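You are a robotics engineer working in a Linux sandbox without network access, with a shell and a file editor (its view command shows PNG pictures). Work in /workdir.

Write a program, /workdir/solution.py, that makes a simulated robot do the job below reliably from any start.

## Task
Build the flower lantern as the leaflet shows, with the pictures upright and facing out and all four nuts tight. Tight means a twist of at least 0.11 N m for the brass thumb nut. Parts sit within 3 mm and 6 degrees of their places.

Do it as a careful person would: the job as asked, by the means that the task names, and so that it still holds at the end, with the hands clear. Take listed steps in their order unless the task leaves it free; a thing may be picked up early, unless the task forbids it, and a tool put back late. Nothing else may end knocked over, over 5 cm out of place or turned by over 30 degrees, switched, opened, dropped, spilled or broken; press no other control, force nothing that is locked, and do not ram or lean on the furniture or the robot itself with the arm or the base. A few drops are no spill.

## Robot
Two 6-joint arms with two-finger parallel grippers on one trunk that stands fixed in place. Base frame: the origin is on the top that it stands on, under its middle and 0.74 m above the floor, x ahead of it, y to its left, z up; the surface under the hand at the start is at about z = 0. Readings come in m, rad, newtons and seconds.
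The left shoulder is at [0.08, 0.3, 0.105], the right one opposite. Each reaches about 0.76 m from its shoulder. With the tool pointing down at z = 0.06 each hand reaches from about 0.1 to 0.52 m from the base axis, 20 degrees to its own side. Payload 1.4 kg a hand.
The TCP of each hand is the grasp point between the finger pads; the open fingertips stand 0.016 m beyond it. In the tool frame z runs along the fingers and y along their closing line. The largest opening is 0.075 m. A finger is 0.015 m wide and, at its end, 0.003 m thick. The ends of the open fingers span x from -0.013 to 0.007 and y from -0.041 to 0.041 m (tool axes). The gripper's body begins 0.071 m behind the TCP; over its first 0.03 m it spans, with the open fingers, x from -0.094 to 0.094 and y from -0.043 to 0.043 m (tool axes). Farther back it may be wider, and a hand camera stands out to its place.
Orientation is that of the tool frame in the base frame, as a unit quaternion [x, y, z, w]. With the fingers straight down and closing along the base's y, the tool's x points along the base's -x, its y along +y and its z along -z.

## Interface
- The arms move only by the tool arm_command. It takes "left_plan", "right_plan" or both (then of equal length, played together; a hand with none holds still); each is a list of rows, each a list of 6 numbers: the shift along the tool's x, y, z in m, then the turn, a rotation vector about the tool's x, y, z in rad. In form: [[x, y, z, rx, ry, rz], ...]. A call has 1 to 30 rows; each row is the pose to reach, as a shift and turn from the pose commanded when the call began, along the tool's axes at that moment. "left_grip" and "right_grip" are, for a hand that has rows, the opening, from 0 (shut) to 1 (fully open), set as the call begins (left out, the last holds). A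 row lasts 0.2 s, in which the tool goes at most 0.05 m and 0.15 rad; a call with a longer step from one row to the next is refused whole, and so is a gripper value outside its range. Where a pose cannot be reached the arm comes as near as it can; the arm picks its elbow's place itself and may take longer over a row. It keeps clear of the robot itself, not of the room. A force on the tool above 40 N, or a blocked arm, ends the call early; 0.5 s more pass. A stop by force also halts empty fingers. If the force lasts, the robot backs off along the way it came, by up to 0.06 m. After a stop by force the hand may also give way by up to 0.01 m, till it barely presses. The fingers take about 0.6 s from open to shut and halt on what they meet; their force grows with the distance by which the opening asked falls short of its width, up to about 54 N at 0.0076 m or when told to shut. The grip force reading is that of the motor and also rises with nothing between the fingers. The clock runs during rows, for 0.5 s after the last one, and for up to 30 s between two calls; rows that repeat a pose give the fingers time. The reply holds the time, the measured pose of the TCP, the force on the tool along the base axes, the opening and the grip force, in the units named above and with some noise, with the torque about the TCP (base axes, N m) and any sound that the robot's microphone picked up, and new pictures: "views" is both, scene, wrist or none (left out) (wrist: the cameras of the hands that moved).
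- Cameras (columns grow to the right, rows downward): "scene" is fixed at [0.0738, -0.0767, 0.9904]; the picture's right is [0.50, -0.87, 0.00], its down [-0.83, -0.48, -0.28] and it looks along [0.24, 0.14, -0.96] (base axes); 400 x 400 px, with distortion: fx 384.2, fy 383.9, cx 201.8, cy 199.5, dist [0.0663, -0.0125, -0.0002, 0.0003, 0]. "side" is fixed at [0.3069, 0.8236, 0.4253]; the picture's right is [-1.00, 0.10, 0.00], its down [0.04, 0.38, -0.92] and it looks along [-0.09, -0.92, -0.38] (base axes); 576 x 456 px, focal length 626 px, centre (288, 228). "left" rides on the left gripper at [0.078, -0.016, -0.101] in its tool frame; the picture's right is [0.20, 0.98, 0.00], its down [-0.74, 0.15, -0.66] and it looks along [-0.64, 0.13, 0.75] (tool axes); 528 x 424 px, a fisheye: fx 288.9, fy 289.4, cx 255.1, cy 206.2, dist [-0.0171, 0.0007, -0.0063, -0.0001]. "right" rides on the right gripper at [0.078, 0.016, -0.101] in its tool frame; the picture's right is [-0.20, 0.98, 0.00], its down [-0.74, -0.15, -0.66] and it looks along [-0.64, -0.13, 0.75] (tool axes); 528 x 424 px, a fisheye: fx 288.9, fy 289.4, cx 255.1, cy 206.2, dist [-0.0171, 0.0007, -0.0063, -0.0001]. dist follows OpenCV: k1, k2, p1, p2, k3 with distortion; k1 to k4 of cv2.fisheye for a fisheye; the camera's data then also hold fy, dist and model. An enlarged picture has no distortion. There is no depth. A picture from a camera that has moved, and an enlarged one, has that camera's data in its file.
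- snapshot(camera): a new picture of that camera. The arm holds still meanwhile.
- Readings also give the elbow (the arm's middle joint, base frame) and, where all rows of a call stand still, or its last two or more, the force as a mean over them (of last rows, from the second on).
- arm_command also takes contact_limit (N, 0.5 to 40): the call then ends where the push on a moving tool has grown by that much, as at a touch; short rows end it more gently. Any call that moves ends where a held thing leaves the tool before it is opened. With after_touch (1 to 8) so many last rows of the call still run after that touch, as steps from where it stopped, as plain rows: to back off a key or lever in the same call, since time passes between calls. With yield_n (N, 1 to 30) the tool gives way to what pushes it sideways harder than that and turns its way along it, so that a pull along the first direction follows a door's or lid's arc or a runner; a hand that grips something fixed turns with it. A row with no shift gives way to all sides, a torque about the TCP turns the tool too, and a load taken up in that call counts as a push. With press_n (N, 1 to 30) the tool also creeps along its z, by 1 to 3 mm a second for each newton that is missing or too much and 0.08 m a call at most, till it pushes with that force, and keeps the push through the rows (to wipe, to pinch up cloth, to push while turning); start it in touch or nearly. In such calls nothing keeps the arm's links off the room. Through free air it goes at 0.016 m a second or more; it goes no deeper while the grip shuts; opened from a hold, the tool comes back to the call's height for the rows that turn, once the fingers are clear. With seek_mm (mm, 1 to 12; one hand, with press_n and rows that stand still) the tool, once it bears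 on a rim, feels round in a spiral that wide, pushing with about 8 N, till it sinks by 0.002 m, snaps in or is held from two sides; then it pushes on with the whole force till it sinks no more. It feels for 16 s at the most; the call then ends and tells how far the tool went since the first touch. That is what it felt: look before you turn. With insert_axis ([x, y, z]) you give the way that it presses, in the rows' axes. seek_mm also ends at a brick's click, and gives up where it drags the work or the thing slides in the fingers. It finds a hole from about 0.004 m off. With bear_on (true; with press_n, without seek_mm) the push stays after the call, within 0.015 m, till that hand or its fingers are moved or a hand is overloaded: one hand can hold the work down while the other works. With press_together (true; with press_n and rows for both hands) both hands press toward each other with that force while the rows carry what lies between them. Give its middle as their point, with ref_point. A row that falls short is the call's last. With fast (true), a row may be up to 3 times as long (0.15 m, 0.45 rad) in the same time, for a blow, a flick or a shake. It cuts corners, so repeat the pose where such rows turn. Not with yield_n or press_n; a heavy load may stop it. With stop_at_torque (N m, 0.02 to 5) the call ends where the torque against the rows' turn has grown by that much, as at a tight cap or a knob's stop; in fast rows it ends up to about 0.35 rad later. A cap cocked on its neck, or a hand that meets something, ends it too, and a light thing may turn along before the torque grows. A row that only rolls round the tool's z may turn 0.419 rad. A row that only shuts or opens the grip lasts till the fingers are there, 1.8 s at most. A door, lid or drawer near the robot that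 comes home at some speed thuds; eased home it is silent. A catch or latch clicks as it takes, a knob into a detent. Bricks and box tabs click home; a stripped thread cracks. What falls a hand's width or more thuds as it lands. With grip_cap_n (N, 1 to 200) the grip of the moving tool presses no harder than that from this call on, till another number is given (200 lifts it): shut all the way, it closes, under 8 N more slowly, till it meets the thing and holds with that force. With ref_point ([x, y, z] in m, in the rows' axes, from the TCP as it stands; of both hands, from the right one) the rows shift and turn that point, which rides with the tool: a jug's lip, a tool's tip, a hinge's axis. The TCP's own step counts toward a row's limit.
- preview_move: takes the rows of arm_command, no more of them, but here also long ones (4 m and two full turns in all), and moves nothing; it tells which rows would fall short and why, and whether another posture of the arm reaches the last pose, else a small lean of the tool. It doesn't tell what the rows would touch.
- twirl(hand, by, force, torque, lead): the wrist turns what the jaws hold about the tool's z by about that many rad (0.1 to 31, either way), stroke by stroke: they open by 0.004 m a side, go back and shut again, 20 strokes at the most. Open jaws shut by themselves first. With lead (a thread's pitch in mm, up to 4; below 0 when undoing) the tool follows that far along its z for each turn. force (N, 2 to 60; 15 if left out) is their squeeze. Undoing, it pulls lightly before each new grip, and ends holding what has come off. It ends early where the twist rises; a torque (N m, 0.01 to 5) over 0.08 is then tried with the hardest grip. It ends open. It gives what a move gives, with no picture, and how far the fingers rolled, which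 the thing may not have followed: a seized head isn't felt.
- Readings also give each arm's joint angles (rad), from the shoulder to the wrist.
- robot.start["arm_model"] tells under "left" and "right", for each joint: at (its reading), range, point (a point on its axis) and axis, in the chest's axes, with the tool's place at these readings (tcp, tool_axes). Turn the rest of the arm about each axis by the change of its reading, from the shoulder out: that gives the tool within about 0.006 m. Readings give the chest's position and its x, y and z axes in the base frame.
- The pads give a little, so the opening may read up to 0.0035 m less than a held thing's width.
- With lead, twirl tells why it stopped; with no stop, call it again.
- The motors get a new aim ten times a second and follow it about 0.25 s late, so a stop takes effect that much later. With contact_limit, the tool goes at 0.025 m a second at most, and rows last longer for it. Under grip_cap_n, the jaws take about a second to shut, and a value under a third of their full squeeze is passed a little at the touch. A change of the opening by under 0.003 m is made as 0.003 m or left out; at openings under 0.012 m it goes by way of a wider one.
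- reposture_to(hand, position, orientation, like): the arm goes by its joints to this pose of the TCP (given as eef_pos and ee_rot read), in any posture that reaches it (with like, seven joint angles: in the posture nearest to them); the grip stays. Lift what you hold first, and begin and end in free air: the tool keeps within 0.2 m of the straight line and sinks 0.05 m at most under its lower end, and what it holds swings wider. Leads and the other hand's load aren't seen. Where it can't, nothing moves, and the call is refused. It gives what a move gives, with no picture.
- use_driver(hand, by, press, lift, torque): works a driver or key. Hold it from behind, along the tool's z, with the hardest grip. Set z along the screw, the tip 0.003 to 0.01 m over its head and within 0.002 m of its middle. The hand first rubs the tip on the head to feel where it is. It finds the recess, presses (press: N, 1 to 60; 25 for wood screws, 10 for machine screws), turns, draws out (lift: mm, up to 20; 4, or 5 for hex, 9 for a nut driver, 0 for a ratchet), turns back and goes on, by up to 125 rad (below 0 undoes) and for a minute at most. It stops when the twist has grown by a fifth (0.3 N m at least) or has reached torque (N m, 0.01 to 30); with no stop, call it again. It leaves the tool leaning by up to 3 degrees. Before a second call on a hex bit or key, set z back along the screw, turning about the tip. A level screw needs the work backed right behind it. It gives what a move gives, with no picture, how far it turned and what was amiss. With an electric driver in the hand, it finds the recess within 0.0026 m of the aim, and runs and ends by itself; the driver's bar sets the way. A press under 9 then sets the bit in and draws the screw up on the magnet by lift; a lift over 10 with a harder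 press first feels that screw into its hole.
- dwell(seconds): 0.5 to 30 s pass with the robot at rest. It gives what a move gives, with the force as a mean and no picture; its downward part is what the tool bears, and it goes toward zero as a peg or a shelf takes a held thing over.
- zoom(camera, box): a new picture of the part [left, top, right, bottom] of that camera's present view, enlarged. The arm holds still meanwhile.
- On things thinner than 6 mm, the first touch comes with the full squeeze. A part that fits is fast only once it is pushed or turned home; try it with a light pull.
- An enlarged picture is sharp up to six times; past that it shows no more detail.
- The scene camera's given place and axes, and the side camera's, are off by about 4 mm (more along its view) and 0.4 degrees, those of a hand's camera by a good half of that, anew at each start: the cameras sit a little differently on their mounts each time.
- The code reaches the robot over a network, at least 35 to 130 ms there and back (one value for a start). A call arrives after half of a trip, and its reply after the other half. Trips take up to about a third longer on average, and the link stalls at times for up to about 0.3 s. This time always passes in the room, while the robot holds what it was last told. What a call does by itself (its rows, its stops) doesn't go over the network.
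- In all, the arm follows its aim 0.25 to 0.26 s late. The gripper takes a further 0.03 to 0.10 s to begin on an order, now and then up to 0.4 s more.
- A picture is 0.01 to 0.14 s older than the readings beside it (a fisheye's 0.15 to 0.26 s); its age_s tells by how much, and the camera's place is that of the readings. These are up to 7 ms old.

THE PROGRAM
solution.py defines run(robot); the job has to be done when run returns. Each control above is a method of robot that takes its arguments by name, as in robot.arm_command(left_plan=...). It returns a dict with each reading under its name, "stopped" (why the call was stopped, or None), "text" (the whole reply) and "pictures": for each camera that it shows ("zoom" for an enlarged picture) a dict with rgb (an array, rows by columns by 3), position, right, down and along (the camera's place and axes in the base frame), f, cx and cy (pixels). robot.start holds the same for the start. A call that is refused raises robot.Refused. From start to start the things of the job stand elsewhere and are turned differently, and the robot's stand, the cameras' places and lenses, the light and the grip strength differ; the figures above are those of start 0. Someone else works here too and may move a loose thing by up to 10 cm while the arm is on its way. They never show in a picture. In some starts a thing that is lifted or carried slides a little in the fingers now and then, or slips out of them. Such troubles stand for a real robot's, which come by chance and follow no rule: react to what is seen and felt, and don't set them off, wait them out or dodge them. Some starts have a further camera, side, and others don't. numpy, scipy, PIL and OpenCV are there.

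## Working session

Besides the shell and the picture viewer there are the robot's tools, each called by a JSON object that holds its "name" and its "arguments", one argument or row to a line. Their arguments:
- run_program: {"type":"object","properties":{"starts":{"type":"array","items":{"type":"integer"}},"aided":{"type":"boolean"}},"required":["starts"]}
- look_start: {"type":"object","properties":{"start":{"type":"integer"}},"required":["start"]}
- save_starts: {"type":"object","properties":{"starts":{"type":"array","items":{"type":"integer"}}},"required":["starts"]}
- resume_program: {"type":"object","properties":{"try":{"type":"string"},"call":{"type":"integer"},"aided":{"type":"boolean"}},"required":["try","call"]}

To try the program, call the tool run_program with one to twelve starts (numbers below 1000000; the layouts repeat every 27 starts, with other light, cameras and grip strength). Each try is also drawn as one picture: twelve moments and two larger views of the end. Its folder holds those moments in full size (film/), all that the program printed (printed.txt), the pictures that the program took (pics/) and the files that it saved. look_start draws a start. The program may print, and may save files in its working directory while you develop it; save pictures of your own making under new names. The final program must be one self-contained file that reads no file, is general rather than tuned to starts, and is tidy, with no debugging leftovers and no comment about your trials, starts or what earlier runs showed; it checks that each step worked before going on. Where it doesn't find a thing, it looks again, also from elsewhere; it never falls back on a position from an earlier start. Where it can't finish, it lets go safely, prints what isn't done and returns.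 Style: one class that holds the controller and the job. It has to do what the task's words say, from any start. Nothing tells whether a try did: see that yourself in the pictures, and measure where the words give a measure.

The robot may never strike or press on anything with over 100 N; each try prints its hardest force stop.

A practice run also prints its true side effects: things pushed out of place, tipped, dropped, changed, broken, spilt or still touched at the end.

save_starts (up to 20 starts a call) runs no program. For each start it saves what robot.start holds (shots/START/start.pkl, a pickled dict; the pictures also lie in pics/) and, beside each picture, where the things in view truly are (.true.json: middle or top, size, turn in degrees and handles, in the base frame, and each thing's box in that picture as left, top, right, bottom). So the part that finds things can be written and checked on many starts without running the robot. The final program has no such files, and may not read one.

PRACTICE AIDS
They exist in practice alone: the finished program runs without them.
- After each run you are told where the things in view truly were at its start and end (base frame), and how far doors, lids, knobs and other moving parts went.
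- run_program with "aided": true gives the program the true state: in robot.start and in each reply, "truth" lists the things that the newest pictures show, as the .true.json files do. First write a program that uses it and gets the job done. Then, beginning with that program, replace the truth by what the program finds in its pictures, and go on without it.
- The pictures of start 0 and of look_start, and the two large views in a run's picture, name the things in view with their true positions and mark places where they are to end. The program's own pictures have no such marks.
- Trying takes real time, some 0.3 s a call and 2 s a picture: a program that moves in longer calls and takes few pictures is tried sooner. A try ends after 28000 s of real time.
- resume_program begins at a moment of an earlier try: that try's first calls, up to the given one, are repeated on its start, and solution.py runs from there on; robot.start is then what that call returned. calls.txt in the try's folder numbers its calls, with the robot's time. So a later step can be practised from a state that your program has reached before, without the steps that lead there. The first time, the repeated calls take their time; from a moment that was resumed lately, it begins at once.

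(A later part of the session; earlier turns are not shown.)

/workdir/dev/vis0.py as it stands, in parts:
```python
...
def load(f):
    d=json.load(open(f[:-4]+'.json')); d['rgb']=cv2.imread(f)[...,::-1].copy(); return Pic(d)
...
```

```bash
cd /workdir/dev; cat p2_see.py
```

```text
    # ------------------------------------------------------------------ cameras

    @staticmethod
    def make_view(camera, picture):
        u, _, vt = np.linalg.svd(np.array([picture["right"], picture["down"], picture["along"]], float).T)
        read = pose(picture["position"], u @ vt)
        rgb = cv2.GaussianBlur(np.asarray(picture["rgb"], np.float32), (0, 0), 0.8)
        return Record(camera=camera, rgb=rgb, read=read, pose=read, model=picture.get("model"),
                      dist=picture.get("dist"), f=np.array([picture["f"], picture.get("fy", picture["f"])]),
                      c=np.array([picture["cx"], picture["cy"]]) - 0.5, size=np.array(rgb.shape[1::-1]),
                      fields={}, blockers=[])

    @staticmethod
    def project(view, points):
        p = (np.asarray(points, float) - view.pose[:3, 3]) @ view.pose[:3, :3]
        if view.model == "fisheye":
            angle = np.arctan2(np.linalg.norm(p[..., :2], axis=-1), p[..., 2])[..., None]
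            return unit(p[..., :2]) * angle * (1 + view.dist[0] * angle ** 2) * view.f + view.c
        flat = p[..., :2] / np.maximum(p[..., 2:], 1e-4)
        if view.model:
            flat = flat * (1 + view.dist[0] * np.minimum((flat ** 2).sum(-1, keepdims=True), 1))
        return flat * view.f + view.c

    @staticmethod
    def rays(view, pixels):
        """The directions, in the camera's axes, of pixels of an enlarged picture."""
        flat = (np.asarray(pixels, float) - view.c) / view.f
        return unit(np.concatenate([flat, np.ones_like(flat[..., :1])], -1))

    def on_level(self, view, pixels, z):
        rays = self.rays(view, pixels) @ view.pose[:3, :3].T
        return view.pose[:3, 3] + rays * (z - view.pose[2, 3]) / np.minimum(rays[..., 2:], -1e-3)

    @staticmethod
    def sample(image, pixels):
        pixels = np.asarray(pixels, np.float32)
        return cv2.remap(image, pixels if pixels.ndim == 3 else pixels[None], None, cv2.INTER_LINEAR,
                         borderMode=cv2.BORDER_REPLICATE)

    @staticmethod
    def is_green(rgb):
        r, g, b = np.moveaxis(rgb + 4, -1, 0)
        return (g > 1.2 * r) & (g > 1.02 * b) & (b > 0.85 * r)

    # ------------------------------------------------------------------ a camera's place, from the mat's grid

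    def grid_points(self, view):
        """Rays to points on the grid's lines, and for each the mat's axis that its line crosses."""
        green = self.is_green(cv2.GaussianBlur(view.rgb, (0, 0), 1.0))
        green = cv2.erode(green.astype(np.uint8), np.ones((5, 5), np.uint8), borderValue=0)
        rows, columns = np.nonzero(green[::6, ::6])
        pixels, axes = [np.zeros((0, 2))], [np.zeros(0, int)]
        seen = place(inverse(self.mat), self.on_level(view, np.c_[columns, rows] * 6, MAT_TOP))[:, :2]
        seen = seen[(abs(seen) < MAT_HALF + 0.03).all(1)]
        if len(seen) > 30 and np.ptp(seen, axis=0).min() > 0.01:
            grey, step = np.log(view.rgb.sum(-1) + 20), 0.4 * MM
            for axis in (0, 1):
                def pixel(a, b):
                    return self.project(view, self.mat[:3, 3] + a[..., None] * self.mat[:3, axis]
                                        + b[..., None] * self.mat[:3, 1 - axis]).astype(np.float32)
                across = np.arange(seen[:, axis].min(), seen[:, axis].max(), step)
                along = np.arange(seen[:, 1 - axis].min(), seen[:, 1 - axis].max(), MM)
                flat = pixel(*np.meshgrid(across, along))
                free = cv2.erode(cv2.remap(green, flat, None, cv2.INTER_NEAREST), np.ones((7, 11), np.uint8),
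                                 borderValue=0)[::4] > 0
                level = cv2.blur(self.sample(grey, flat), (1, 7))[::4]
                level = ndimage.gaussian_filter1d(level, 1.3, axis=1)
                left, right = level - np.roll(level, 4, 1), level - np.roll(level, -4, 1)
                ridge = left + right
                i, j = np.nonzero((free & (np.minimum(left, right) > 0.012)
                                   & (ridge == cv2.dilate(ridge, np.ones((1, 41), np.uint8))))[:, 1:-1])
                a, b, c = ridge[i, j], ridge[i, j + 1], ridge[i, j + 2]
                pixels.append(pixel(across[j + 1] + 0.5 * step * (a - c) / np.minimum(a - 2 * b + c, -1e-6), along[::4][i]))
                axes.append(np.full(len(i), axis))
        return self.rays(view, np.concatenate(pixels)), np.concatenate(axes)

    def grid_misfit(self, camera, rays, axes):
        """How far each grid point lies from its line, the change of that with the camera's pose, and its range."""
        directions, across = rays @ camera[:3, :3].T, self.mat[:3, :3].T[axes]
        reach = directions * (camera[2, 3] - MAT_TOP) / np.maximum(-directions[:, 2:], 1e-3)
        coordinate = ((camera[:3, 3] + reach - self.mat[:3, 3]) * across).sum(1) + axes * PITCH / 2
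        index = np.floor(coordinate / PITCH)
        odd = np.where(axes == 0, np.isin(index, ODD_LINES[0]), np.isin(index, ODD_LINES[1]))
        slope = across - np.outer((directions * across).sum(1) / np.minimum(directions[:, 2], -1e-3), Z)
        return (coordinate - (index + 0.5) * PITCH + (odd - 0.5) * 0.48 * MM, np.c_[slope, np.cross(reach, slope)],
                np.linalg.norm(reach, axis=1) * np.linalg.norm(slope, axis=1))

    def fit_grid(self, view, prior):
        """The camera's pose that puts the grid points on the lines, with its information matrix; or None."""
        rays, axes = self.grid_points(view)
        if min(np.sum(axes == 0), np.sum(axes == 1)) < 8 or len(axes) < 40:
            return None
        some = self.rng.permutation(len(axes))[:240]
        count = int(np.clip(2e7 * np.trace(prior[3:, 3:]) - 200, 1, 12000))
        steps = self.rng.normal(size=(count, 6)) @ np.linalg.cholesky(prior).T
        steps[0] = 0
        turned = Rotation.from_rotvec(steps[:, 3:]).as_matrix().transpose(0, 2, 1)
        directions = (rays[some] @ view.pose[:3, :3].T @ turned @ self.mat[:3, :3]).astype(np.float32)
        phase = (directions[:, np.arange(len(some)), axes[some]] / np.maximum(-directions[..., 2], 0.05)
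                 * (view.pose[2, 3] + steps[:, 2:3] - MAT_TOP).astype(np.float32) * np.float32(2 * np.pi / PITCH))
        member = np.eye(2)[axes[some]]
        order = np.argsort(-np.hypot(np.cos(phase) @ member, np.sin(phase) @ member).sum(1))
        best, hold = None, np.linalg.inv(prior) / 25
        for step in steps[order[:4]]:
            camera = nudge(view.pose, step)
            wave = np.exp(2j * np.pi * self.grid_misfit(camera, rays, axes)[0] / PITCH) @ np.eye(2)[axes]
            camera[:3, 3] -= self.mat[:3, :2] @ np.angle(wave) * PITCH / (2 * np.pi)
            for width in np.array([3, 2, 1.5, 1, 0.7, 0.5, 0.4, 0.3, 0.3]) * MM:
                misfit, slope, distance = self.grid_misfit(camera, rays, axes)
                noise = np.hypot(0.25 * distance / view.f[0], 0.05 * MM)
                weight = (1 + (misfit / np.maximum(width, 2 * noise)) ** 2) ** -2 / noise ** 2
                information = slope.T @ (slope * weight[:, None])
                camera = nudge(camera, -np.linalg.solve(information + hold, slope.T @ (weight * misfit)))
            share = np.mean(abs(misfit) < np.minimum(3 * noise, 1.2 * MM))
            if share > 0.6 and (best is None or share > best.share):
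                best = Record(pose=camera, information=information / 4, share=share)
        if best:
            lines = np.round((best.pose[:3, 3] - view.pose[:3, 3]) @ self.mat[:3, :2] / PITCH)
            best.pose[:3, 3] -= self.mat[:3, :2] @ lines * PITCH
        return best

    # ------------------------------------------------------------------ a part's place, from its edges

    @staticmethod
    def hidden(eye, points, blockers):
        """Which points lie behind or in one of the blockers: each a pose, the planes of a solid and a margin."""
        covered = np.zeros(len(points), bool)
        for at, planes, margin in blockers:
            normals = planes[:, :3] @ at[:3, :3].T
            start = normals @ (eye - at[:3, 3]) + planes[:, 3] - margin
            rate = (points - eye) @ normals.T + 1e-12
            cut = -start / rate
            enter, leave = np.where(rate < 0, cut, 0).max(1), np.where(rate > 0, cut, 9).min(1)
            covered |= (enter < leave) & (leave > 0) & (enter < 1 - 2.5 * MM / np.linalg.norm(points - eye, axis=1))
        return covered

    def outline(self, view, edges, at, blockers=None):
        """A shape's edge samples in a view: which show, their pixels, normals and motion with the pose."""
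        eye, axes = view.pose[:3, 3], at[:3, :3].T
        points, along, face_a, face_b = place(at, edges[:, :3]), *(edges[:, i:i + 3] @ axes for i in (3, 6, 9))
        sight = eye - points
        sees_a, sees_b = [(unit(sight) * face).sum(1) for face in (face_a, face_b)]
        is_barrel, outward = ~edges[:, 6:9].any(1), unit(np.cross(along, sight))
        sign = np.where(is_barrel, edges[:, 11], np.sign((outward * (face_a + face_b)).sum(1)))
        bulge = np.where((~is_barrel & (np.minimum(sees_a, sees_b) > 0))[:, None], unit(face_a + face_b), outward * sign[:, None])
        points = points + edges[:, 12:] * (bulge - (face_a + face_b) * ~is_barrel[:, None])
        pixels = self.project(view, points)
        local = (points - eye) @ view.pose[:3, :3]
        depth = np.maximum(local[:, 2], 1e-3)
        shift = (view.pose[:3, :2].T - (local[:, :2] / depth[:, None])[..., None] * view.pose[:3, 2]) * (view.f[0] / depth)[:, None, None]
        tangent = (shift @ along[..., None])[..., 0]
        scale = view.f[0] / depth
        shows = ((is_barrel | (np.maximum(sees_a, sees_b) > 0.1)) & (depth > 0.02) & (np.linalg.norm(tangent, axis=1) > 0.25 * scale)
                 & (pixels > 3).all(1) & (pixels < view.size - 4).all(1))
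        if blockers and shows.any():
            shows[shows] = ~self.hidden(eye, points[shows], blockers)
        return Record(shows=shows, points=points, pixels=pixels, normals=unit(tangent[:, ::-1] * [1, -1]), scale=scale,
                      motion=np.concatenate([shift, np.cross((points - at[:3, 3])[:, None], shift)], -1))

    @staticmethod
    def edge_field(view, blur):
        """Thin edges as vectors of twice their direction, blurred so that a clear edge still peaks at about 1."""
        if 0 not in view.fields:
            dx, dy = [cv2.Sobel(view.rgb, cv2.CV_32F, i, 1 - i) / 8 for i in (1, 0)]
            tensor = cv2.GaussianBlur(np.dstack([(dx * dx - dy * dy).sum(-1), (2 * dx * dy).sum(-1)]), (0, 0), 0.8)
            size = np.sqrt(np.hypot(tensor[..., 0], tensor[..., 1])) + 1e-6
            angle = 0.5 * np.arctan2(tensor[..., 1], tensor[..., 0])
            here = np.dstack(np.meshgrid(*[np.arange(n, dtype=np.float32) for n in view.size]))
            across = np.dstack([np.cos(angle), np.sin(angle)])
            crest = np.all([size >= cv2.remap(size, here + s * across, None, cv2.INTER_LINEAR) for s in (1, -1)], axis=0)
            view.grain = float(np.median(size))
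            floor = 3.5 * view.grain + 0.008 * view.rgb.sum(-1)
            view.fields[0] = tensor * (crest / (size ** 2 + floor ** 2))[..., None]
        if blur not in view.fields:
            field = cv2.GaussianBlur(view.fields[0], (0, 0), blur) * 2.5 * blur
            view.fields[blur] = field / np.maximum(np.hypot(field[..., :1], field[..., 1:]), 1)
        return view.fields[blur]

    def search(self, views, edges, at, prior, blockers):
        """The pose within the prior whose edges meet the most edges in the pictures, by annealed sampling."""
        root, seen = np.linalg.cholesky(prior), []
        for view, blocking in zip(views, blockers):
            trace = self.outline(view, edges, at, blocking)
            some = self.rng.permutation(np.flatnonzero(trace.shows))[:220]
            if len(some) > 5:
                (nx, ny), motion = trace.normals[some].T, trace.motion[some] @ root
                seen.append((view, trace.pixels[some], motion, np.c_[nx * nx - ny * ny, 2 * nx * ny].astype(np.float32),
                             np.sqrt((motion ** 2).sum((1, 2)).mean())))
        if not seen:
            return at
        kept, width, widest = np.zeros((1, 6)), 1.3, max(entry[4] for entry in seen)
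        while True:
            count = 1500 if len(kept) == 1 else 500
            draws = np.r_[kept, kept[self.rng.integers(len(kept), size=count)] + width * self.rng.normal(size=(count, 6))]
            score = 0
            for view, pixels, motion, double, extent in seen:
                field = self.edge_field(view, min((1.2, 2.0, 3.5, 6.0), key=lambda b: abs(b - 0.25 * width * extent)))
                moved = pixels + (draws @ motion.reshape(-1, 6).T).reshape(len(draws), -1, 2)
                score = score + np.maximum((self.sample(field, moved) * double).sum(-1), 0).sum(1)
            score = score / sum(len(entry[1]) for entry in seen) - 0.004 * (draws ** 2).sum(1)
            kept, width = draws[np.argsort(-score)[:25]], width * 0.55
            if width * widest < 1.0:
                return nudge(at, root @ kept[0])

    def match(self, view, trace, reach):
        """For the samples that show: the offset in pixels to the nearest clear edge, and how clear it is."""
        self.edge_field(view, 0)
        pixels, normals = trace.pixels[trace.shows], trace.normals[trace.shows]
        offsets = np.arange(-reach - 2, reach + 2.1, 0.5)
        track = pixels[:, None] + offsets[:, None] * normals[:, None]
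        rows = [self.sample(view.rgb, track + s * normals[:, None, ::-1] * [1, -1]) for s in (-1.5, 0, 1.5)]
        profile = sum(rows) / 3
        across = np.linalg.norm(profile[:, 3:] - profile[:, :-3], axis=-1) / 1.5
        along = np.linalg.norm(rows[0] - rows[2], axis=-1)[:, 2:-1] / 3
        floor = 2.5 * view.grain + 0.005 * profile.sum(-1)[:, 2:-1]
        clear = (across ** 2 / (across ** 2 + floor ** 2) * (across > 1.5 * along))[:, 1:-1]
        a, b, c = across[:, :-2], across[:, 1:-1], across[:, 2:]
        where = offsets[2:-3] + 0.25 + 0.25 * (a - c) / np.minimum(a - 2 * b + c, -1e-6)
        peak = (b >= a) & (b > c) & (b > 0.25 * b.max(1, keepdims=True))
        pick = np.arange(len(b)), np.argmax(peak * clear * np.exp(-0.5 * np.minimum((where / reach) ** 2, 50)), axis=1)
        return np.clip(where[pick], -20, 20), (peak * clear)[pick]

    def fit_edges(self, views, edges, at, prior, blockers, coarse=True):
        """Fits a shape's pose to the pictures: the pose, its covariance and the share of its edges that were met."""
        mean, hold = at, np.linalg.inv(prior)
        if coarse:
            at = self.search(views, edges, at, prior, blockers)
        showing = [self.outline(view, edges, at, blocking).shows for view, blocking in zip(views, blockers)]
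        for reach in (4.0, 3.0, 2.5, 2.0, 2.0, 2.0):
            information, pull, met = hold.copy(), hold @ gap(at, mean), [np.zeros(0)]
            for view, shows in zip(views, showing):
                trace = self.outline(view, edges, at)
                trace.shows &= shows
                if trace.shows.any():
                    offset, clear = self.match(view, trace, reach)
                    noise = np.hypot(0.35, 0.08 * MM * trace.scale[trace.shows])
                    weight = clear ** 2 / (1 + (offset / (0.75 * reach * noise)) ** 2) ** 2 / (2 * noise) ** 2
                    slope = (trace.normals[trace.shows, None] @ trace.motion[trace.shows])[:, 0]
                    information += slope.T @ (slope * weight[:, None])
                    pull += slope.T @ (weight * offset)
                    met.append((clear > 0.4) & (abs(offset) < 0.4 + 1.6 * noise))
            at = nudge(at, np.linalg.solve(information, pull))
        met = np.concatenate(met)
        return Record(pose=at, cov=np.linalg.inv(information), count=len(met), share=met.sum() / max(len(met), 12))
```

```bash
cd /workdir/dev; cat p3_look.py p4_plan.py p5_job.py
```

```text
    # ------------------------------------------------------------------ looking

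    def zoom(self, lens, points):
        """An enlarged picture that shows some points, as far as the camera sees them; or None."""
        pixels = self.project(lens, points)
        low, high = np.clip(pixels.min(0) - 4, 0, lens.size), np.clip(pixels.max(0) + 4, 0, lens.size)
        if (high - low).min() < 6:
            return None
        side = np.clip((high - low).max(), lens.size.max() / 6, 330)
        corner = np.clip((low + high - side) / 2, 0.5, lens.size - side - 0.5)
        reply = self.robot.zoom(camera=lens.camera, box=[*corner.tolist(), *(corner + side).tolist()])
        return self.make_view(lens.camera, reply["pictures"]["zoom"])

    def look(self, arm, *subjects):
        """Pictures from a hand's camera: a wide one that places it on the grid, and one of each set of points."""
        time.sleep(0.25)
        lens = arm.lens
        lens.pose = self.eye(arm)
        spots = place(self.mat, MAT_SPOTS)
        pixels = self.project(lens, spots)
        spots = spots[((pixels > [60, 0]) & (pixels < lens.size - [60, 100])).all(1)]
        spots = spots[~self.hidden(lens.pose[:3, 3], spots, self.blockers(arm))]
        spots = spots[np.argsort(np.linalg.norm(spots - lens.pose[:3, 3], axis=1))[:120]]
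        wide = self.zoom(lens, spots) if len(spots) > 5 else None
        views = [view for view in [wide] + [self.zoom(lens, points) for points in subjects] if view]
        if not views:
            return []
        arm.looks += 1
        arm.mount = nudge(arm.mount, gap(arm.mount, inverse(arm.read) @ views[0].read) / arm.looks)
        self.set_reading(arm, views[0].read @ inverse(arm.mount))
        if wide:
            wide.pose, prior = self.eye(arm), self.eye_cov(arm) + spread(0.1 * MM, 0.03 * DEG)
            fit = self.fit_grid(wide, prior)
            if fit and not arm.anchored:
                fit = self.anchor(arm, wide, fit)
            if fit:
                miss = gap(wide.pose, fit.pose)
                if miss @ inverse(prior + inverse(fit.information + np.eye(6))) @ miss > 25:
                    arm.cov[PLAY, PLAY] += np.eye(6) * (0.3 * DEG) ** 2
                self.learn(arm, fit.pose, fit.information)
        for view in views:
            view.pose = self.eye(arm)
        return views

    def anchor(self, arm, view, fit):
        """Settles which lines of the grid a camera sees, by the edges of the mat and of the things on it."""
        shapes = [(MAT_EDGES, self.mat)] + [(thing.shape.edges, thing.pose) for thing in self.things]
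        guess, scores = view.pose, []
        for cells in itertools.product(range(-2, 3), repeat=2):
            view.pose, met = pose(self.mat[:3, :2] @ cells * PITCH) @ fit.pose, 0
            for edges, at in shapes:
                trace = self.outline(view, edges, at)
                if trace.shows.any():
                    nx, ny = trace.normals[trace.shows].T
                    field = self.sample(self.edge_field(view, 2.0), trace.pixels[trace.shows])[0]
                    met += np.sum(np.maximum((field * np.c_[nx * nx - ny * ny, 2 * nx * ny]).sum(1), 0) - 0.1)
            scores.append((met, view.pose))
        (second, _), (best, fit.pose) = sorted(scores, key=lambda score: score[0])[-2:]
        view.pose, arm.anchored = guess, best > 1.15 * second + 10
        return fit if arm.anchored else None

    def blockers(self, arm, skip=()):
        """The solids that may hide something from a camera: the things, and a hand's own fingers."""
        tool = self.tool(arm) if arm else None
        solids = [(tool @ arm.in_hand if arm and thing is arm.held else thing.pose, planes, 0.5 * MM)
                  for thing in self.things if not any(thing is other for other in skip) for planes in thing.shape.solids]
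        if arm:
            solids += [(tool, planes, 1.5 * MM) for planes in gripper_shape(arm.side, round(arm.opening / MM)).solids[:5]]
        return solids

    def fit(self, thing, views, at, prior, edges=None, coarse=True):
        """Fits a thing's edges in the pictures, starting from a pose."""
        blockers = [self.blockers(self.arms.get(view.camera), [thing]) for view in views]
        return self.fit_edges(views, thing.shape.edges if edges is None else edges, at, prior, blockers, coarse)

    def vantages(self, arm, points):
        """Poses, in no order, from which a hand's camera looks at one of some points."""
        count, radial = 400, points - FOOT * [1, arm.side, 1]
        pick = self.rng.integers(len(points), size=count)
        tools = leaning([0, 0, 0], np.arctan2(radial[pick, 1], radial[pick, 0]) + self.rng.uniform(-1.1, 1.1, count),
                        self.rng.uniform(0.0, 0.6, count)) @ spin(0, self.rng.uniform(-0.25, 0.25, count))
        tools[:, :3, 3] = points[pick] - np.einsum("nij,nj->ni", tools[:, :3, :3], arm.mount[:3, 3] + np.outer(
            self.rng.uniform(0.17, 0.36, count), unit(np.array([-0.33, 0, 0.94]))))
        cloud = self.obstacles()
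        return [tool for tool in tools[self.slack(self.aim(arm, tools)) > 0.07]
                if self.hand_clearance(arm, tool[None], cloud, FULL_OPENING) > 0.025]

    def calibrate(self, arm):
        """Learns an arm's errors from views of the mat out of postures that differ widely."""
        spots = place(self.mat, MAT_SPOTS[(abs(MAT_SPOTS[:, :2]) < MAT_HALF - 0.05).all(1)])
        spots = spots[np.argsort(np.linalg.norm(spots - FOOT * [1, arm.side, 1], axis=1))[:130]]
        tools = np.array([tool for tool in self.vantages(arm, spots) if tool[2, 3] > 0.19])
        angles, done = self.aim(arm, tools), []
        for attempt in range(12):
            if done:
                index = np.argmax(np.linalg.norm((angles[:, None] - done) * [2, 1, 1, 2, 2, 1], axis=2).min(1))
            else:
                index = np.argsort(np.linalg.norm(angles - np.median(angles, 0), axis=1))[attempt]
            self.travel(arm, tools[index], FULL_OPENING)
            self.look(arm)
            if arm.anchored:
                done.append(angles[index])
            if len(done) == 7:
                return
        raise Trouble(f"the {arm.name} camera cannot be placed on the mat's grid")

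    def rise(self):
        """Lifts both hands straight out of whatever they start among."""
        for arm in self.arms.values():
            at = self.tool(arm)
            lifted = pose(Z * max(0.0, min(0.03, 0.145 - at[2, 3]))) @ at
            high = leaning([*at[:2, 3], 0.23], np.arctan2(-at[1, 0], -at[0, 0]), 27 * DEG)
            self.follow(arm, np.clip(self.aim(arm, np.r_[line(at, lifted, 0.03), line(lifted, high, 0.03)]), Q_MIN, Q_MAX),
                        hold=0, width=FULL_OPENING)

    def park_angles(self, arm):
        return np.array([-1.2, -0.5, 1.6, 1.4, np.pi / 2, 0.0])

    # ------------------------------------------------------------------ planning

    def seats(self, kind, base=None):
        """Where the parts of a kind belong."""
        top = POCKET_FLOOR + POST_H
        first = dict(candle=pose(Z * RECESS_FLOOR), post=pose([SPAN / 2, SPAN / 2, POCKET_FLOOR]),
                     panel=pose([0, -SPAN / 2, PLATE]), frame=pose(Z * top),
                     nut=pose([SPAN / 2, SPAN / 2, top + FRAME_T]), roof=pose(Z * (top + FRAME_T - LIP_H)))[kind]
        return (self.base.pose if base is None else base) @ spin(2, np.arange(COUNTS[kind]) * np.pi / 2) @ first

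    def strain(self, arm, tools, *heights):
        """A cost for holding poses at several heights: low where the joints are well within their ranges."""
        q = self.aim(arm, np.array([pose(Z * height) @ tools for height in heights]))
        slack = self.slack(q).min(0)
        return np.where(slack > 0.025, 0.06 / (abs(slack) + 0.02) + 0.25 * abs(q[0, ..., 5]), np.inf)

    def plan(self, thing, goals, drop, grasps=None):
        """The best way to take a thing to one of some poses: which hand, its grasp, its start and its end; or None."""
        how, options = HANDLING[thing.kind], []
        grasps, costs = (how.grasps, how.costs) if grasps is None else grasps
        starts, ends = thing.pose @ how.turns, (goals[:, None] @ how.turns).reshape(-1, 4, 4)
        for arm in self.arms.values():
            take = self.strain(arm, starts @ grasps[:, None], 0, how.rise)
            give = self.strain(arm, ends @ grasps[:, None], drop, 0)
            total = costs[:, None, None] + take[:, :, None] + give[:, None] + 0.7 * (not arm.anchored)
            options += [(total[g, s, e], arm.name, g, s, e) for g, s, e in np.argwhere(np.isfinite(total))]
        cloud, best = self.obstacles([thing]), None

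        @functools.lru_cache(maxsize=None)
        def crowding(name, g, index, giving):
            tool = (ends if giving else starts)[index] @ grasps[g]
            return self.crowding(self.arms[name], tool, drop if giving else how.rise, cloud, how.width + ROOM)

        for cost, name, g, s, e in sorted(options):
            if best and cost >= best.cost:
                break
            for index, giving in ((s, False), (e, True)):
                cost += crowding(name, g, index, giving) if np.isfinite(cost) else 0
            if cost < (best.cost if best else np.inf):
                best = Record(cost=cost, arm=self.arms[name], grasp=grasps[g], start=starts[s], end=ends[e],
                              seat=e // len(how.turns))
        return best

    def crowding(self, arm, tool, height, cloud, width):
        """A cost for how near an open hand comes to things as it rises from a pose."""
        room = self.hand_clearance(arm, np.r_[[tool], line(tool, pose(Z * height) @ tool, 0.012)], cloud, width)
        return max(0.0, 0.006 / room - 0.75) if room > 0.002 else np.inf

    # ------------------------------------------------------------------ taking and placing

    def placed(self, kind=None):
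        return [thing for thing in self.things if thing.state == "placed" and kind in (None, thing.kind)]

    def move_lantern(self, at):
        self.base.pose = at
        for thing in self.placed():
            thing.pose = at @ thing.on_base

    def refit(self, arm, thing, views, doubt, at=None):
        """Locates a thing anew, within some doubt of where it was. Returns whether it was seen there."""
        at = thing.pose if at is None else at
        fit = self.fit(thing, views, at, doubt + carried(self.eye_cov(arm), (at - self.eye(arm))[:3, 3]))
        if fit.share >= 0.45:
            thing.pose = fit.pose
        return fit.share >= 0.45

    def refit_base(self, arm, views, shift=0.001):
        level = pose([*self.base.pose[:2, 3], MAT_TOP], Z * yaw_of(self.base.pose))
        seen = self.refit(arm, self.base, views, flat(shift, shift / 0.06), level)
        self.move_lantern(self.base.pose)
        return seen

    def holds(self, arm):
        return arm.held is not None and arm.opening > HANDLING[arm.held.kind].width * 0.8 - MM

    def held_pose(self, arm):
        return self.tool(arm) @ arm.in_hand

    def refit_held(self, arm, views):
        """Measures how the held thing lies in the fingers."""
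        if not self.holds(arm):
            raise Trouble(f"the {arm.held.kind} has left the fingers")
        tool = self.tool(arm)
        doubt = carried(spread([0.6 * MM, 0.6 * MM, 0.6 * MM], np.array([0.4, 0.6, 0.4]) * DEG, tool),
                        self.held_pose(arm)[:3, 3] - place(tool, Z * 0.005))
        fit = self.fit(arm.held, views, self.held_pose(arm), doubt)
        arm.in_hand = inverse(tool) @ fit.pose
        return fit

    def take(self, arm, thing, grasp):
        """Comes down on a thing, located once more from close by, and grips it."""
        how = HANDLING[thing.kind]
        if not arm.anchored:
            self.calibrate(arm)
        aside = thing.pose[:3, 1] * (-0.04 if thing.kind == "panel" else 0)
        self.travel(arm, pose(Z * how.rise + aside) @ thing.pose @ grasp, how.width + ROOM)
        views = self.look(arm, place(thing.pose, thing.shape.corners))
        doubt = flat(0.003, 3 * DEG)
        if thing.kind == "panel":
            doubt = spread([0.003, 0.003, 0.3 * MM], np.array([2, 0.2, 2]) * DEG, thing.pose)
        if not self.refit(arm, thing, views, doubt):
            raise Trouble(f"the {thing.kind} is not where it was")
        target = thing.pose @ grasp
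        self.settle(arm, pose(Z * how.rise) @ target, np.array([2, 2, 4]) * MM)
        self.glide(arm, target, stride=0.01, hold=0)
        self.settle(arm, target, np.array([0.8, 0.8, 1.2]) * MM, tries=5)
        at = inverse(self.tool(arm)) @ thing.pose
        self.grip(arm, 0, how.force, rows=4)
        arm.held, arm.in_hand = thing, centred(at, grasp)
        if not self.holds(arm):
            raise Trouble(f"the {thing.kind} was missed")

    def release(self, arm):
        """Opens the fingers and rises from what they held."""
        how = HANDLING[arm.held.kind]
        self.grip(arm, how.width + ROOM, rows=2)
        arm.held = None
        self.glide(arm, pose(Z * how.rise) @ self.tool(arm))

    def sight(self, arm, seat):
        """Measures the held part and its seat in the same pictures. Returns the seat's pose."""
        part = arm.held
        corners = place(self.held_pose(arm), part.shape.corners)
        views = self.look(arm, np.r_[corners, corners - Z * 0.025])
        self.refit_base(arm, views)
        self.refit_held(arm, views)
        goal = self.base.pose @ seat
        if part.kind == "panel":
            posts = sorted(self.placed("post"), key=lambda post: np.linalg.norm(post.pose[:3, 3] - goal[:3, 3]))[:2]
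            ends = []
            for post in posts:
                self.refit(arm, post, views, flat(0.3 * MM, DEG))
                inward = max((X, Y, -X, -Y), key=lambda axis: (post.pose[:3, :3] @ axis) @ (goal - post.pose)[:3, 3])
                ends.append(place(post.pose, inward * (CORE + POST) / 4 + Z * POST_H))
            along = (ends[1] - ends[0]) * np.sign((ends[1] - ends[0]) @ goal[:3, 0])
            goal = pose([*np.mean(ends, 0)[:2], goal[2, 3]], Z * np.arctan2(along[1], along[0]))
        return goal

    def lower(self, arm, goal, height, **options):
        self.glide(arm, pose(Z * height) @ goal @ inverse(arm.in_hand), **options)

    def enter(self, arm, way, points, within):
        """Lines some points of the held part up at the first pose of a way, and follows it. Returns how far they lag."""
        way, points = way @ inverse(arm.in_hand), place(arm.in_hand, points)
        self.settle(arm, way[0], np.array(within) * MM, points, way[0] @ arm.in_hand)
        self.glide(arm, *way[1:], stride=0.003, lead=0.8)
        return place(self.tool(arm), points) - place(way[-1], points)
```

```bash
cd /workdir/dev; for f in x3.py x4.py dbg.py truth.py off.py mk.sh dm.py t8.py; do echo "#### $f"; cat $f; done
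```

```text
#### x3.py
def _sight(B, goal, arm, seat):
    log('   REL', arm.held.kind, mmdeg(gap(goal, B.held_pose(arm))), 'F', arm.force, 'seat shift', mmdeg(gap(B.base.pose @ seat, goal)) if arm.held.kind == 'panel' else '')
wrap_method('sight', _sight)
wrap_method('line_up', lambda B, r, arm, goal, h, w: log('   lined up', mmdeg(gap(pose(Z * h) @ goal, B.held_pose(arm))), 'bias', arm.bias * 1e3))
wrap_method('take', lambda B, r, arm, t, g: log('TOOK', t.kind, arm.name, 'opening', arm.opening, mmdeg(gap(inverse(g), arm.in_hand))))
def install(B, thing):
    kind = thing.kind; how = HANDLING[kind]
    free = [i for i in range(COUNTS[kind]) if i not in [t.seat for t in B.placed(kind)]]
    plan = B.plan(thing, B.seats(kind)[free], how.drop); arm = plan.arm
    for other in B.arms.values():
        if other is not arm and abs(other.q - B.park_angles(other)).max() > .1: B.travel(other, B.tool(other, B.park_angles(other)))
    thing.pose = plan.start; seat = inverse(B.base.pose) @ plan.end
    B.take(arm, thing, plan.grasp); thing.state = 'held'
    B.glide(arm, pose(Z * .025) @ B.tool(arm))
    if kind != 'post': save_state(B)
    goal = B.insert(arm, seat)
    B.lower(arm, goal, -.002, stride=.008); goal = B.sight(arm, seat)
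    if kind == 'post':
        out = unit((goal - B.base.pose)[:3, 3] * [1, 1, 0]); B.lower(arm, pose(out * .002) @ goal, 0, stride=.001); B.sight(arm, seat)
    thing.pose = B.held_pose(arm); thing.on_base = inverse(B.base.pose) @ thing.pose; thing.state = 'placed'; thing.seat = free[plan.seat]
    B.release(arm)
    views = B.look(arm, place(thing.pose, thing.shape.corners)); B.refit(B.base, views); ok = B.refit(thing, views, .001)
    log('PLACED', kind, ok, mmdeg(gap(seat, thing.on_base)), 'seat', seat[:2, 3]); save_state(B)
def run(robot):
    B = begin(robot); B.rise()
    for a in B.arms.values(): B.follow(a, [B.park_angles(a)])
    by_truth(B)
    try:
        for kind, n in (('candle', 1), ('post', 4), ('panel', 1)):
            for t in sorted((t for t in B.things if t.kind == kind), key=lambda t: t.pose[0, 3])[:n]: install(B, t)
    finally: flush()
#### x4.py
wrap_method('take', lambda B, r, arm, t, g: log('TOOK', t.kind, arm.name, 'opening', arm.opening, mmdeg(gap(inverse(g), arm.in_hand))))
def run(robot):
    global VERBOSE
    VERBOSE = 2
    B = load_state(robot, '/workdir/runs/014_start8/state163.pkl')
    for p in B.placed('post'): p.on_base = pose([*p.on_base[:2, 3], POCKET_FLOOR], Z * yaw_of(p.on_base))
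    thing = min((t for t in B.things if t.kind == 'panel'), key=lambda t: t.pose[0, 3]); how = HANDLING['panel']
    plan = B.plan(thing, B.seats('panel'), how.drop); arm = plan.arm; seat = inverse(B.base.pose) @ plan.end
    B.take(arm, thing, plan.grasp); thing.state = 'held'
    B.glide(arm, pose(Z * .025) @ B.tool(arm))
    gate = how.gates[0]
    B.travel(arm, pose(Z * (gate + .014)) @ B.base.pose @ seat @ inverse(arm.in_hand)); save_state(B)
    rng = np.random.default_rng(0); far = np.sign(-plan.grasp[0, 0])
    for trial in range(12):
        if trial % 3 == 0:
            B.lower(arm, B.base.pose @ seat, gate + .014); goal = B.sight(arm, seat); log('IN HAND', mmdeg(gap(inverse(plan.grasp), arm.in_hand))); VERBOSE = 1
        s = far * (1 if trial % 2 else -1); err = rng.choice([-1, 0, 1]) * MM
        corner = X * s * PANEL / 2
        def at(tilt, out, depth): return goal @ pose(corner + X * (s * out * MM + err) + Z * (gate - depth * MM), Y * s * tilt * DEG) @ pose(-corner)
        n = SPY.n
        if B.slack(B.aim(arm, at(6, -1.5, -2.5) @ inverse(arm.in_hand))) < 0: log('unreachable'); continue
        a = B.enter(arm, np.array([at(6, -1.5, -2.5), at(6, -1.5, 5.5)]), [corner], (1, .25, 1.5)) @ goal[:3, :3]
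        b = None
        if a[0, 2] < .003:
            b = B.enter(arm, np.array([at(6, -.5, 5.5), at(6, 2, 6), at(2, 2, 7), at(0, 1, 8)]), [-corner], (2, .3, 1.5)) @ goal[:3, :3]
        log('trial', 'far' if s == far else 'near', err * s * 1e3, 'lag1', a[0] * 1e3, 'lag2', b if b is None else b[0] * 1e3, 'F', arm.force, 'calls', SPY.n - n)
        B.lower(arm, goal, gate + .006, stride=.004)
    save_state(B)
#### dbg.py

# ---- development only: logging
import time as _time, pickle as _pickle, os as _os, traceback as _tb
np.set_printoptions(precision=2, suppress=True, linewidth=200, sign=' ')
class Spy:
    def __init__(s, r): s.r = r; s.start = r.start; s.Refused = r.Refused; s.n = 0; s.last = r.start; s.t0 = _time.time(); s.time = 0
    def __getattr__(s, name):
        def f(**k):
            s.n += 1; t0 = _time.time(); rep = getattr(s.r, name)(**k); TIMES[name] = TIMES.get(name, 0) + _time.time() - t0
            if name != 'zoom':
                s.last = rep; s.time = rep.get('time_s', 0)
                if rep.get('stopped'): log('STOPPED', name, rep['stopped'])
                for l in rep['text'].split('\n'):
                    if not l.startswith(('left', 'right', 'chest', 'time_s')) and l.strip(): log('   TEXT', l[:260])
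            return rep
        return f
SPY = None; TIMES = {}
def log(*a): print(f'[{SPY.n} {SPY.time:.0f}s {_time.time() - SPY.t0:.0f}r]', *a, flush=True)
def mmdeg(g): return f'{g[:3] * 1e3}mm {g[3:] / DEG}deg'
def draw(B, view, items):
    im = np.clip(view.rgb * 1.2, 0, 255).astype(np.uint8)[..., ::-1].copy()
    for edges, at, bl in items:
        l = B.outline(view, edges, at, bl)
        if not l.shows.any(): continue
        o, c = B.match(view, l, 2.)
        for p, n, ok in zip(l.pixels[l.shows], l.normals[l.shows], (c > .4) & (abs(o) < 1.3)):
            t = n[::-1] * [1, -1] * 1.5
            cv2.line(im, tuple(((p - t) * 16).astype(int)), tuple(((p + t) * 16).astype(int)), (255, 255, 0) if ok else (0, 0, 255), 1, cv2.LINE_AA, 4)
    return im[::-1, ::-1].copy() if view.camera in HANDS else im
def wrap_method(name, after):
    if not hasattr(LanternBuilder, name): return
    old = getattr(LanternBuilder, name)
    def new(self, *a, **k):
        r = old(self, *a, **k); after(self, r, *a, **k); return r
    setattr(LanternBuilder, name, new)
VERBOSE = 1; SAVE = True
def _fit(B, r, thing, views, at, prior, edges=None, coarse=True, **k):
    if VERBOSE > 1: log('   fit', thing.kind, thing.state, mmdeg(gap(at, r.pose)), 'share', round(r.share, 2), r.count, 'sd', np.sqrt(np.diag(r.cov))[:3] * 1e3)
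    if SAVE:
        for v in views:
            if hasattr(v, 'n'):
                v.items[id(thing)] = (thing.shape.edges if edges is None else edges, r.pose, B.blockers(B.arms.get(v.camera), [thing])); PENDING[v.n] = (B, v)
PENDING = {}
def flush():
    _os.makedirs('dbg', exist_ok=True)
    for n, (B, v) in PENDING.items(): cv2.imwrite(f'dbg/{n:04d}.jpg', draw(B, v, v.items.values()))
    PENDING.clear()
def _zoom(B, v, *a, **k):
    flush()
    if v: v.n = SPY.n; v.items = {}
wrap_method('fit', _fit); wrap_method('zoom', _zoom)
def _grid(B, r, view, prior):
    if VERBOSE > 1: log('   grid', view.camera, *((mmdeg(gap(view.pose, r.pose)), round(r.share, 2), 'sd', np.sqrt(np.diag(inverse(r.information + np.eye(6))))[:3] * 1e3) if r else ('none',)))
wrap_method('fit_grid', _grid)
wrap_method('anchor', lambda B, r, arm, *a: log('anchor', arm.name, arm.anchored))
def _cal(B, r, arm):
    sd = np.sqrt(np.diag(arm.cov)); log('calibrated', arm.name, 'foot', mmdeg(arm.error[FOOT_ERROR]), 'off', arm.error[OFFSET] / DEG, 'mount', mmdeg(arm.error[MOUNT]), 'sd', sd[MOUNT][:3] * 1e3, 'lash', arm.error[LASH] / DEG)
wrap_method('calibrate', _cal)
def _settle(B, r, arm, *a, **k):
    if VERBOSE > 2: log('   settled', 'bias', arm.bias * 1e3, 'F', arm.force)
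wrap_method('settle', _settle)
def begin(robot):
    global SPY
    SPY = Spy(robot); return LanternBuilder(SPY)
def by_truth(B):
    r = B.robot.snapshot(camera='scene'); t = B.robot.start['truth'] + r['truth']
    B.things = things_from_truth(B, list({(x['name'], round(x['centre'][0], 2), round(x['centre'][1], 2)): x for x in t}.values())); B.mat = mat_from(B.things); B.base = next(t for t in B.things if t.kind == 'base')
    log(len(B.things), 'things')
def save_state(B):
    flush(); _pickle.dump({k: v for k, v in vars(B).items() if k != 'robot'}, open(f'state{SPY.n}.pkl', 'wb')); log('STATE saved', {k: round(v) for k, v in TIMES.items()}, 'cpu', round(_time.process_time()))
def load_state(robot, path):
    global SPY
    SPY = Spy(robot); B = LanternBuilder.__new__(LanternBuilder); B.robot = SPY; vars(B).update(_pickle.load(open(path, 'rb')))
    SPY.n = int(path.split('state')[-1][:-4])
    for t in B.things: t.shape = SHAPES.get(t.kind, t.shape)
    if 'left_eef_pos' in robot.start: B.take_readings(robot.start)
    return B
def third_view(B, cam, points):
    p = B.robot.start['pictures'].get(cam) or B.robot.snapshot(camera=cam)['pictures'][cam]
    return B.zoom(B.make_view(cam, p), points)
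#### truth.py

# ---- development only: things from the truth
def things_from_truth(B, truth):
    kinds = {'base': 'base', 'post': 'post', 'panel': 'panel', 'frame': 'frame', 'nut': 'nut', 'candle': 'candle', 'roof': 'roof'}
    seen = {(t['name'], tuple(t['centre'])): t for t in truth}
    out = []
    for t in seen.values():
        kind = next((k for k in kinds if t['name'].endswith(k)), None)
        if kind is None: continue
        R = turn(Z * t['yaw'] * DEG)
        if kind == 'panel': R = R @ turn(-X * 3 * DEG)
        if kind == 'nut': R = R @ turn(X * t['tilt'] * DEG)
        at = pose(t['centre'], R) @ pose(-Z * t['size'][2] / 2)
        if kind != 'panel' and t['tilt'] == 0: at[2, 3] = round(t['foot_top_z'][0] / .009) * .009
        out.append(Record(kind=kind, pose=at, shape=SHAPES[kind], state='loose'))
    for t in list(out):
        k = dict(panel='stand', post='peg').get(t.kind)
        if k: out.append(Record(kind=k, pose=pose([*t.pose[:2, 3], MAT_TOP], Z * yaw_of(t.pose)), shape=SHAPES[k], state='fixed'))
    out.append(Record(kind='rails', pose=mat_from(out) @ pose([.06, -.16, 0], Z * np.pi / 2), shape=SHAPES['rails'], state='fixed'))
    return out
def mat_from(things):
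    P = np.array(sorted(t.pose[:3, 3].tolist() for t in things if t.kind == 'post'))
    yaw = np.arctan2(*(P[-1] - P[0])[1::-1])
    return pose([*P.mean(0)[:2], MAT_TOP], Z * yaw) @ pose(-Y * .125)
#### off.py
"offline helpers"
import sys,pickle,glob,numpy as np,cv2,types,time
from mont import mont
np.set_printoptions(precision=2,suppress=True,linewidth=200)
def build(*files):
    m=types.ModuleType('sol'); exec(compile(''.join(open('/workdir/dev/'+f).read() for f in files),'sol','exec'),m.__dict__); return m
def logpics(run):
    for e in pickle.load(open(glob.glob(f'/workdir/runs/{run}/log.pkl')[0],'rb')):
        if 'pic' in e: yield e,dict(e['pic'],rgb=cv2.imdecode(e['pic']['rgb'],1))
def draw(B,view,items,up=1):
    im=np.clip(view.rgb*1.3,0,255).astype(np.uint8)[...,::-1].copy()
    if up!=1: im=cv2.resize(im,None,fx=up,fy=up,interpolation=cv2.INTER_CUBIC)
    for edges,at,bl in items:
        l=B.outline(view,edges,at,bl)
        if not l.shows.any(): continue
        o,c=B.match(view,l,2.)
        for p,n,ok in zip((l.pixels[l.shows]+.5)*up-.5,l.normals[l.shows],(c>.4)&(abs(o)<1.3)):
            t=n[::-1]*[1,-1]*1.5
            cv2.line(im,tuple(((p-t)*16).astype(int)),tuple(((p+t)*16).astype(int)),(255,255,0) if ok else (0,0,255),1,cv2.LINE_AA,4)
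    return im[::-1,::-1].copy() if view.camera in ('left','right') else im
import json,os
PARTS=sorted(f for f in os.listdir('/workdir/dev') if f[0]=='p' and f[1].isdigit() and f[2]=='_')
S=build(*PARTS,'truth.py'); globals().update({k:v for k,v in vars(S).items() if k[0]!='_'})
def truth_of(s): return [t for f in glob.glob(f'/workdir/shots/{s}/pics/*.true.json') for t in json.load(open(f))['things']]
def fake(s):
    d=pickle.load(open(f'/workdir/shots/{s}/start.pkl','rb')); B=S.LanternBuilder(types.SimpleNamespace(start=d))
    B.things=things_from_truth(B,truth_of(s)); B.mat=mat_from(B.things); B.base=next(t for t in B.things if t.kind=='base'); return B
LAYOUTS=[s for s in range(27) if s!=15]
#### mk.sh
#!/bin/bash
cd /workdir/dev; cat p[0-9]_*.py truth.py dbg.py $@ > ../solution.py
python3 -m py_compile ../solution.py
#### dm.py
import sys,glob,cv2
from mont import mont
d=glob.glob(f'/workdir/runs/{sys.argv[1]}')[0]; cols=int(sys.argv[2]); sc=float(sys.argv[3]); fs=[]
for a in sys.argv[4:]:
    lo,hi=(a.split('-')+[a])[:2]
    for n in range(int(lo),int(hi)+1): fs+=(glob.glob(f'{d}/dbg/{n:04d}.jpg') or sorted(glob.glob(f'{d}/pics/{n:03d}_*.png')))[:1]
mont([cv2.imread(f) for f in fs],cols,scale=sc,labels=[f.split('/')[-1][:-4] for f in fs]); print(len(fs))
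#### t8.py
from off import *
def lean(G): return round(np.arctan2(-G[2,0],-G[2,2])/DEG)
for s in LAYOUTS:
    B=fake(s); t0=time.time(); B.arms['left'].anchored=B.arms['right'].anchored=True; line_=''
    foot=np.array([.06,.3*np.sign(B.mat[1,3])]); d=B.base.pose[:2,3]-foot; rel=wrap(yaw_of(B.base.pose)-np.arctan2(d[1],d[0]),np.pi/2)
    if len(sys.argv)>1: B.base.pose=B.base.pose@spin(2,np.pi/4-rel)
    for kind in ('candle','post','panel','frame','nut','roof'):
        line_+=f' {kind[:4]}:'; free=list(range(COUNTS[kind]))
        for t in sorted([t for t in B.things if t.kind==kind],key=lambda t:t.pose[0,3]):
            if tilt_of(t.pose)>1: line_+='flip '; continue
            p=B.plan(t,B.seats(kind)[free],HANDLING[kind].drop)
            if p: line_+=f'{p.arm.name[0]}{lean(p.grasp)}/{p.cost:.1f} '; t.pose=p.end; free.pop(p.seat)
            else: line_+='XX '; t.pose=B.seats(kind)[free.pop(0)]
    print(f'{s:2d} r {np.hypot(*d):.2f} rel {rel/DEG:3.0f}',line_,round(time.time()-t0,1))
```

View /workdir/start0/pics/000_side.png

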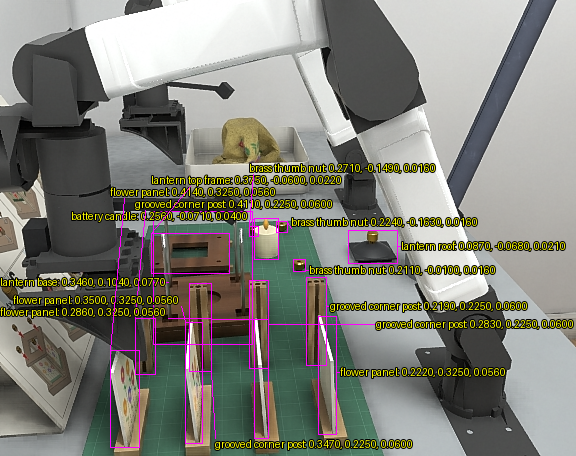

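```bash
cd /workdir; ls runs | tail -20; ls shots | tr '\n' ' '; python3 - <<'E'
import json,glob
f=sorted(glob.glob('/workdir/shots/3/pics/*scene*.true.json'))[0]
d=json.load(open(f))
for t in d['things'][:30]: print({k:v for k,v in t.items() if k not in('box',)})
E
```

```text
003_start3
004_start3
005_start3
005_start30
005_start57
005_start84
006_start3
007_start3
008_start3
008_start8
009_start3
010_start3
011_start3
012_start3
013_start3
013_start8
014_start3
014_start8
015_start8
0 1 10 11 12 13 14 16 17 18 19 2 20 21 22 23 24 25 26 27 28 3 4 5 6 7 8 9 {'name': 'lantern base', 'centre': [0.315, 0.1, 0.077], 'size': [0.13, 0.13, 0.135], 'yaw': -90.0, 'tilt': 0, 'foot_top_z': [0.009, 0.144]}
{'name': 'battery candle', 'centre': [0.344, -0.179, 0.04], 'size': [0.038, 0.038, 0.061], 'yaw': -77.0, 'tilt': 0, 'foot_top_z': [0.009, 0.07]}
{'name': 'grooved corner post', 'centre': [0.219, 0.225, 0.06], 'size': [0.018, 0.018, 0.102], 'yaw': -90.0, 'tilt': 0, 'foot_top_z': [0.009, 0.111]}
{'name': 'grooved corner post', 'centre': [0.283, 0.225, 0.06], 'size': [0.018, 0.018, 0.102], 'yaw': -90.0, 'tilt': 0, 'foot_top_z': [0.009, 0.111]}
{'name': 'grooved corner post', 'centre': [0.347, 0.225, 0.06], 'size': [0.018, 0.018, 0.102], 'yaw': -90.0, 'tilt': 0, 'foot_top_z': [0.009, 0.111]}
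{'name': 'grooved corner post', 'centre': [0.411, 0.225, 0.06], 'size': [0.018, 0.018, 0.102], 'yaw': -90.0, 'tilt': 0, 'foot_top_z': [0.009, 0.111]}
{'name': 'flower panel', 'centre': [0.222, 0.325, 0.056], 'size': [0.079, 0.003, 0.095], 'yaw': -90.0, 'tilt': 3, 'foot_top_z': [0.009, 0.104]}
{'name': 'flower panel', 'centre': [0.286, 0.325, 0.056], 'size': [0.079, 0.003, 0.095], 'yaw': -90.0, 'tilt': 3, 'foot_top_z': [0.009, 0.104]}
{'name': 'flower panel', 'centre': [0.35, 0.325, 0.056], 'size': [0.079, 0.003, 0.095], 'yaw': -90.0, 'tilt': 3, 'foot_top_z': [0.009, 0.104]}
{'name': 'flower panel', 'centre': [0.414, 0.325, 0.056], 'size': [0.079, 0.003, 0.095], 'yaw': -90.0, 'tilt': 3, 'foot_top_z': [0.009, 0.104]}
{'name': 'lantern top frame', 'centre': [0.375, -0.06, 0.022], 'size': [0.12, 0.12, 0.008], 'yaw': -90.0, 'tilt': 0, 'foot_top_z': [0.018, 0.026]}
{'name': 'lantern roof', 'centre': [0.099, -0.082, 0.021], 'size': [0.066, 0.066, 0.041], 'yaw': -75.0, 'tilt': 0, 'foot_top_z': [0.0, 0.041]}
{'name': 'brass thumb nut', 'centre': [0.422, 0.052, 0.016], 'size': [0.018, 0.018, 0.014], 'yaw': -63.0, 'tilt': 0, 'foot_top_z': [0.009, 0.023]}
{'name': 'brass thumb nut', 'centre': [0.24, -0.116, 0.016], 'size': [0.018, 0.018, 0.014], 'yaw': 104.0, 'tilt': 0, 'foot_top_z': [0.009, 0.023]}
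{'name': 'brass thumb nut', 'centre': [0.229, 0.04, 0.016], 'size': [0.018, 0.018, 0.014], 'yaw': 89.0, 'tilt': 0, 'foot_top_z': [0.009, 0.023]}
{'name': 'brass thumb nut', 'centre': [0.224, -0.065, 0.016], 'size': [0.018, 0.018, 0.014], 'yaw': -143.0, 'tilt': 0, 'foot_top_z': [0.009, 0.023]}
```

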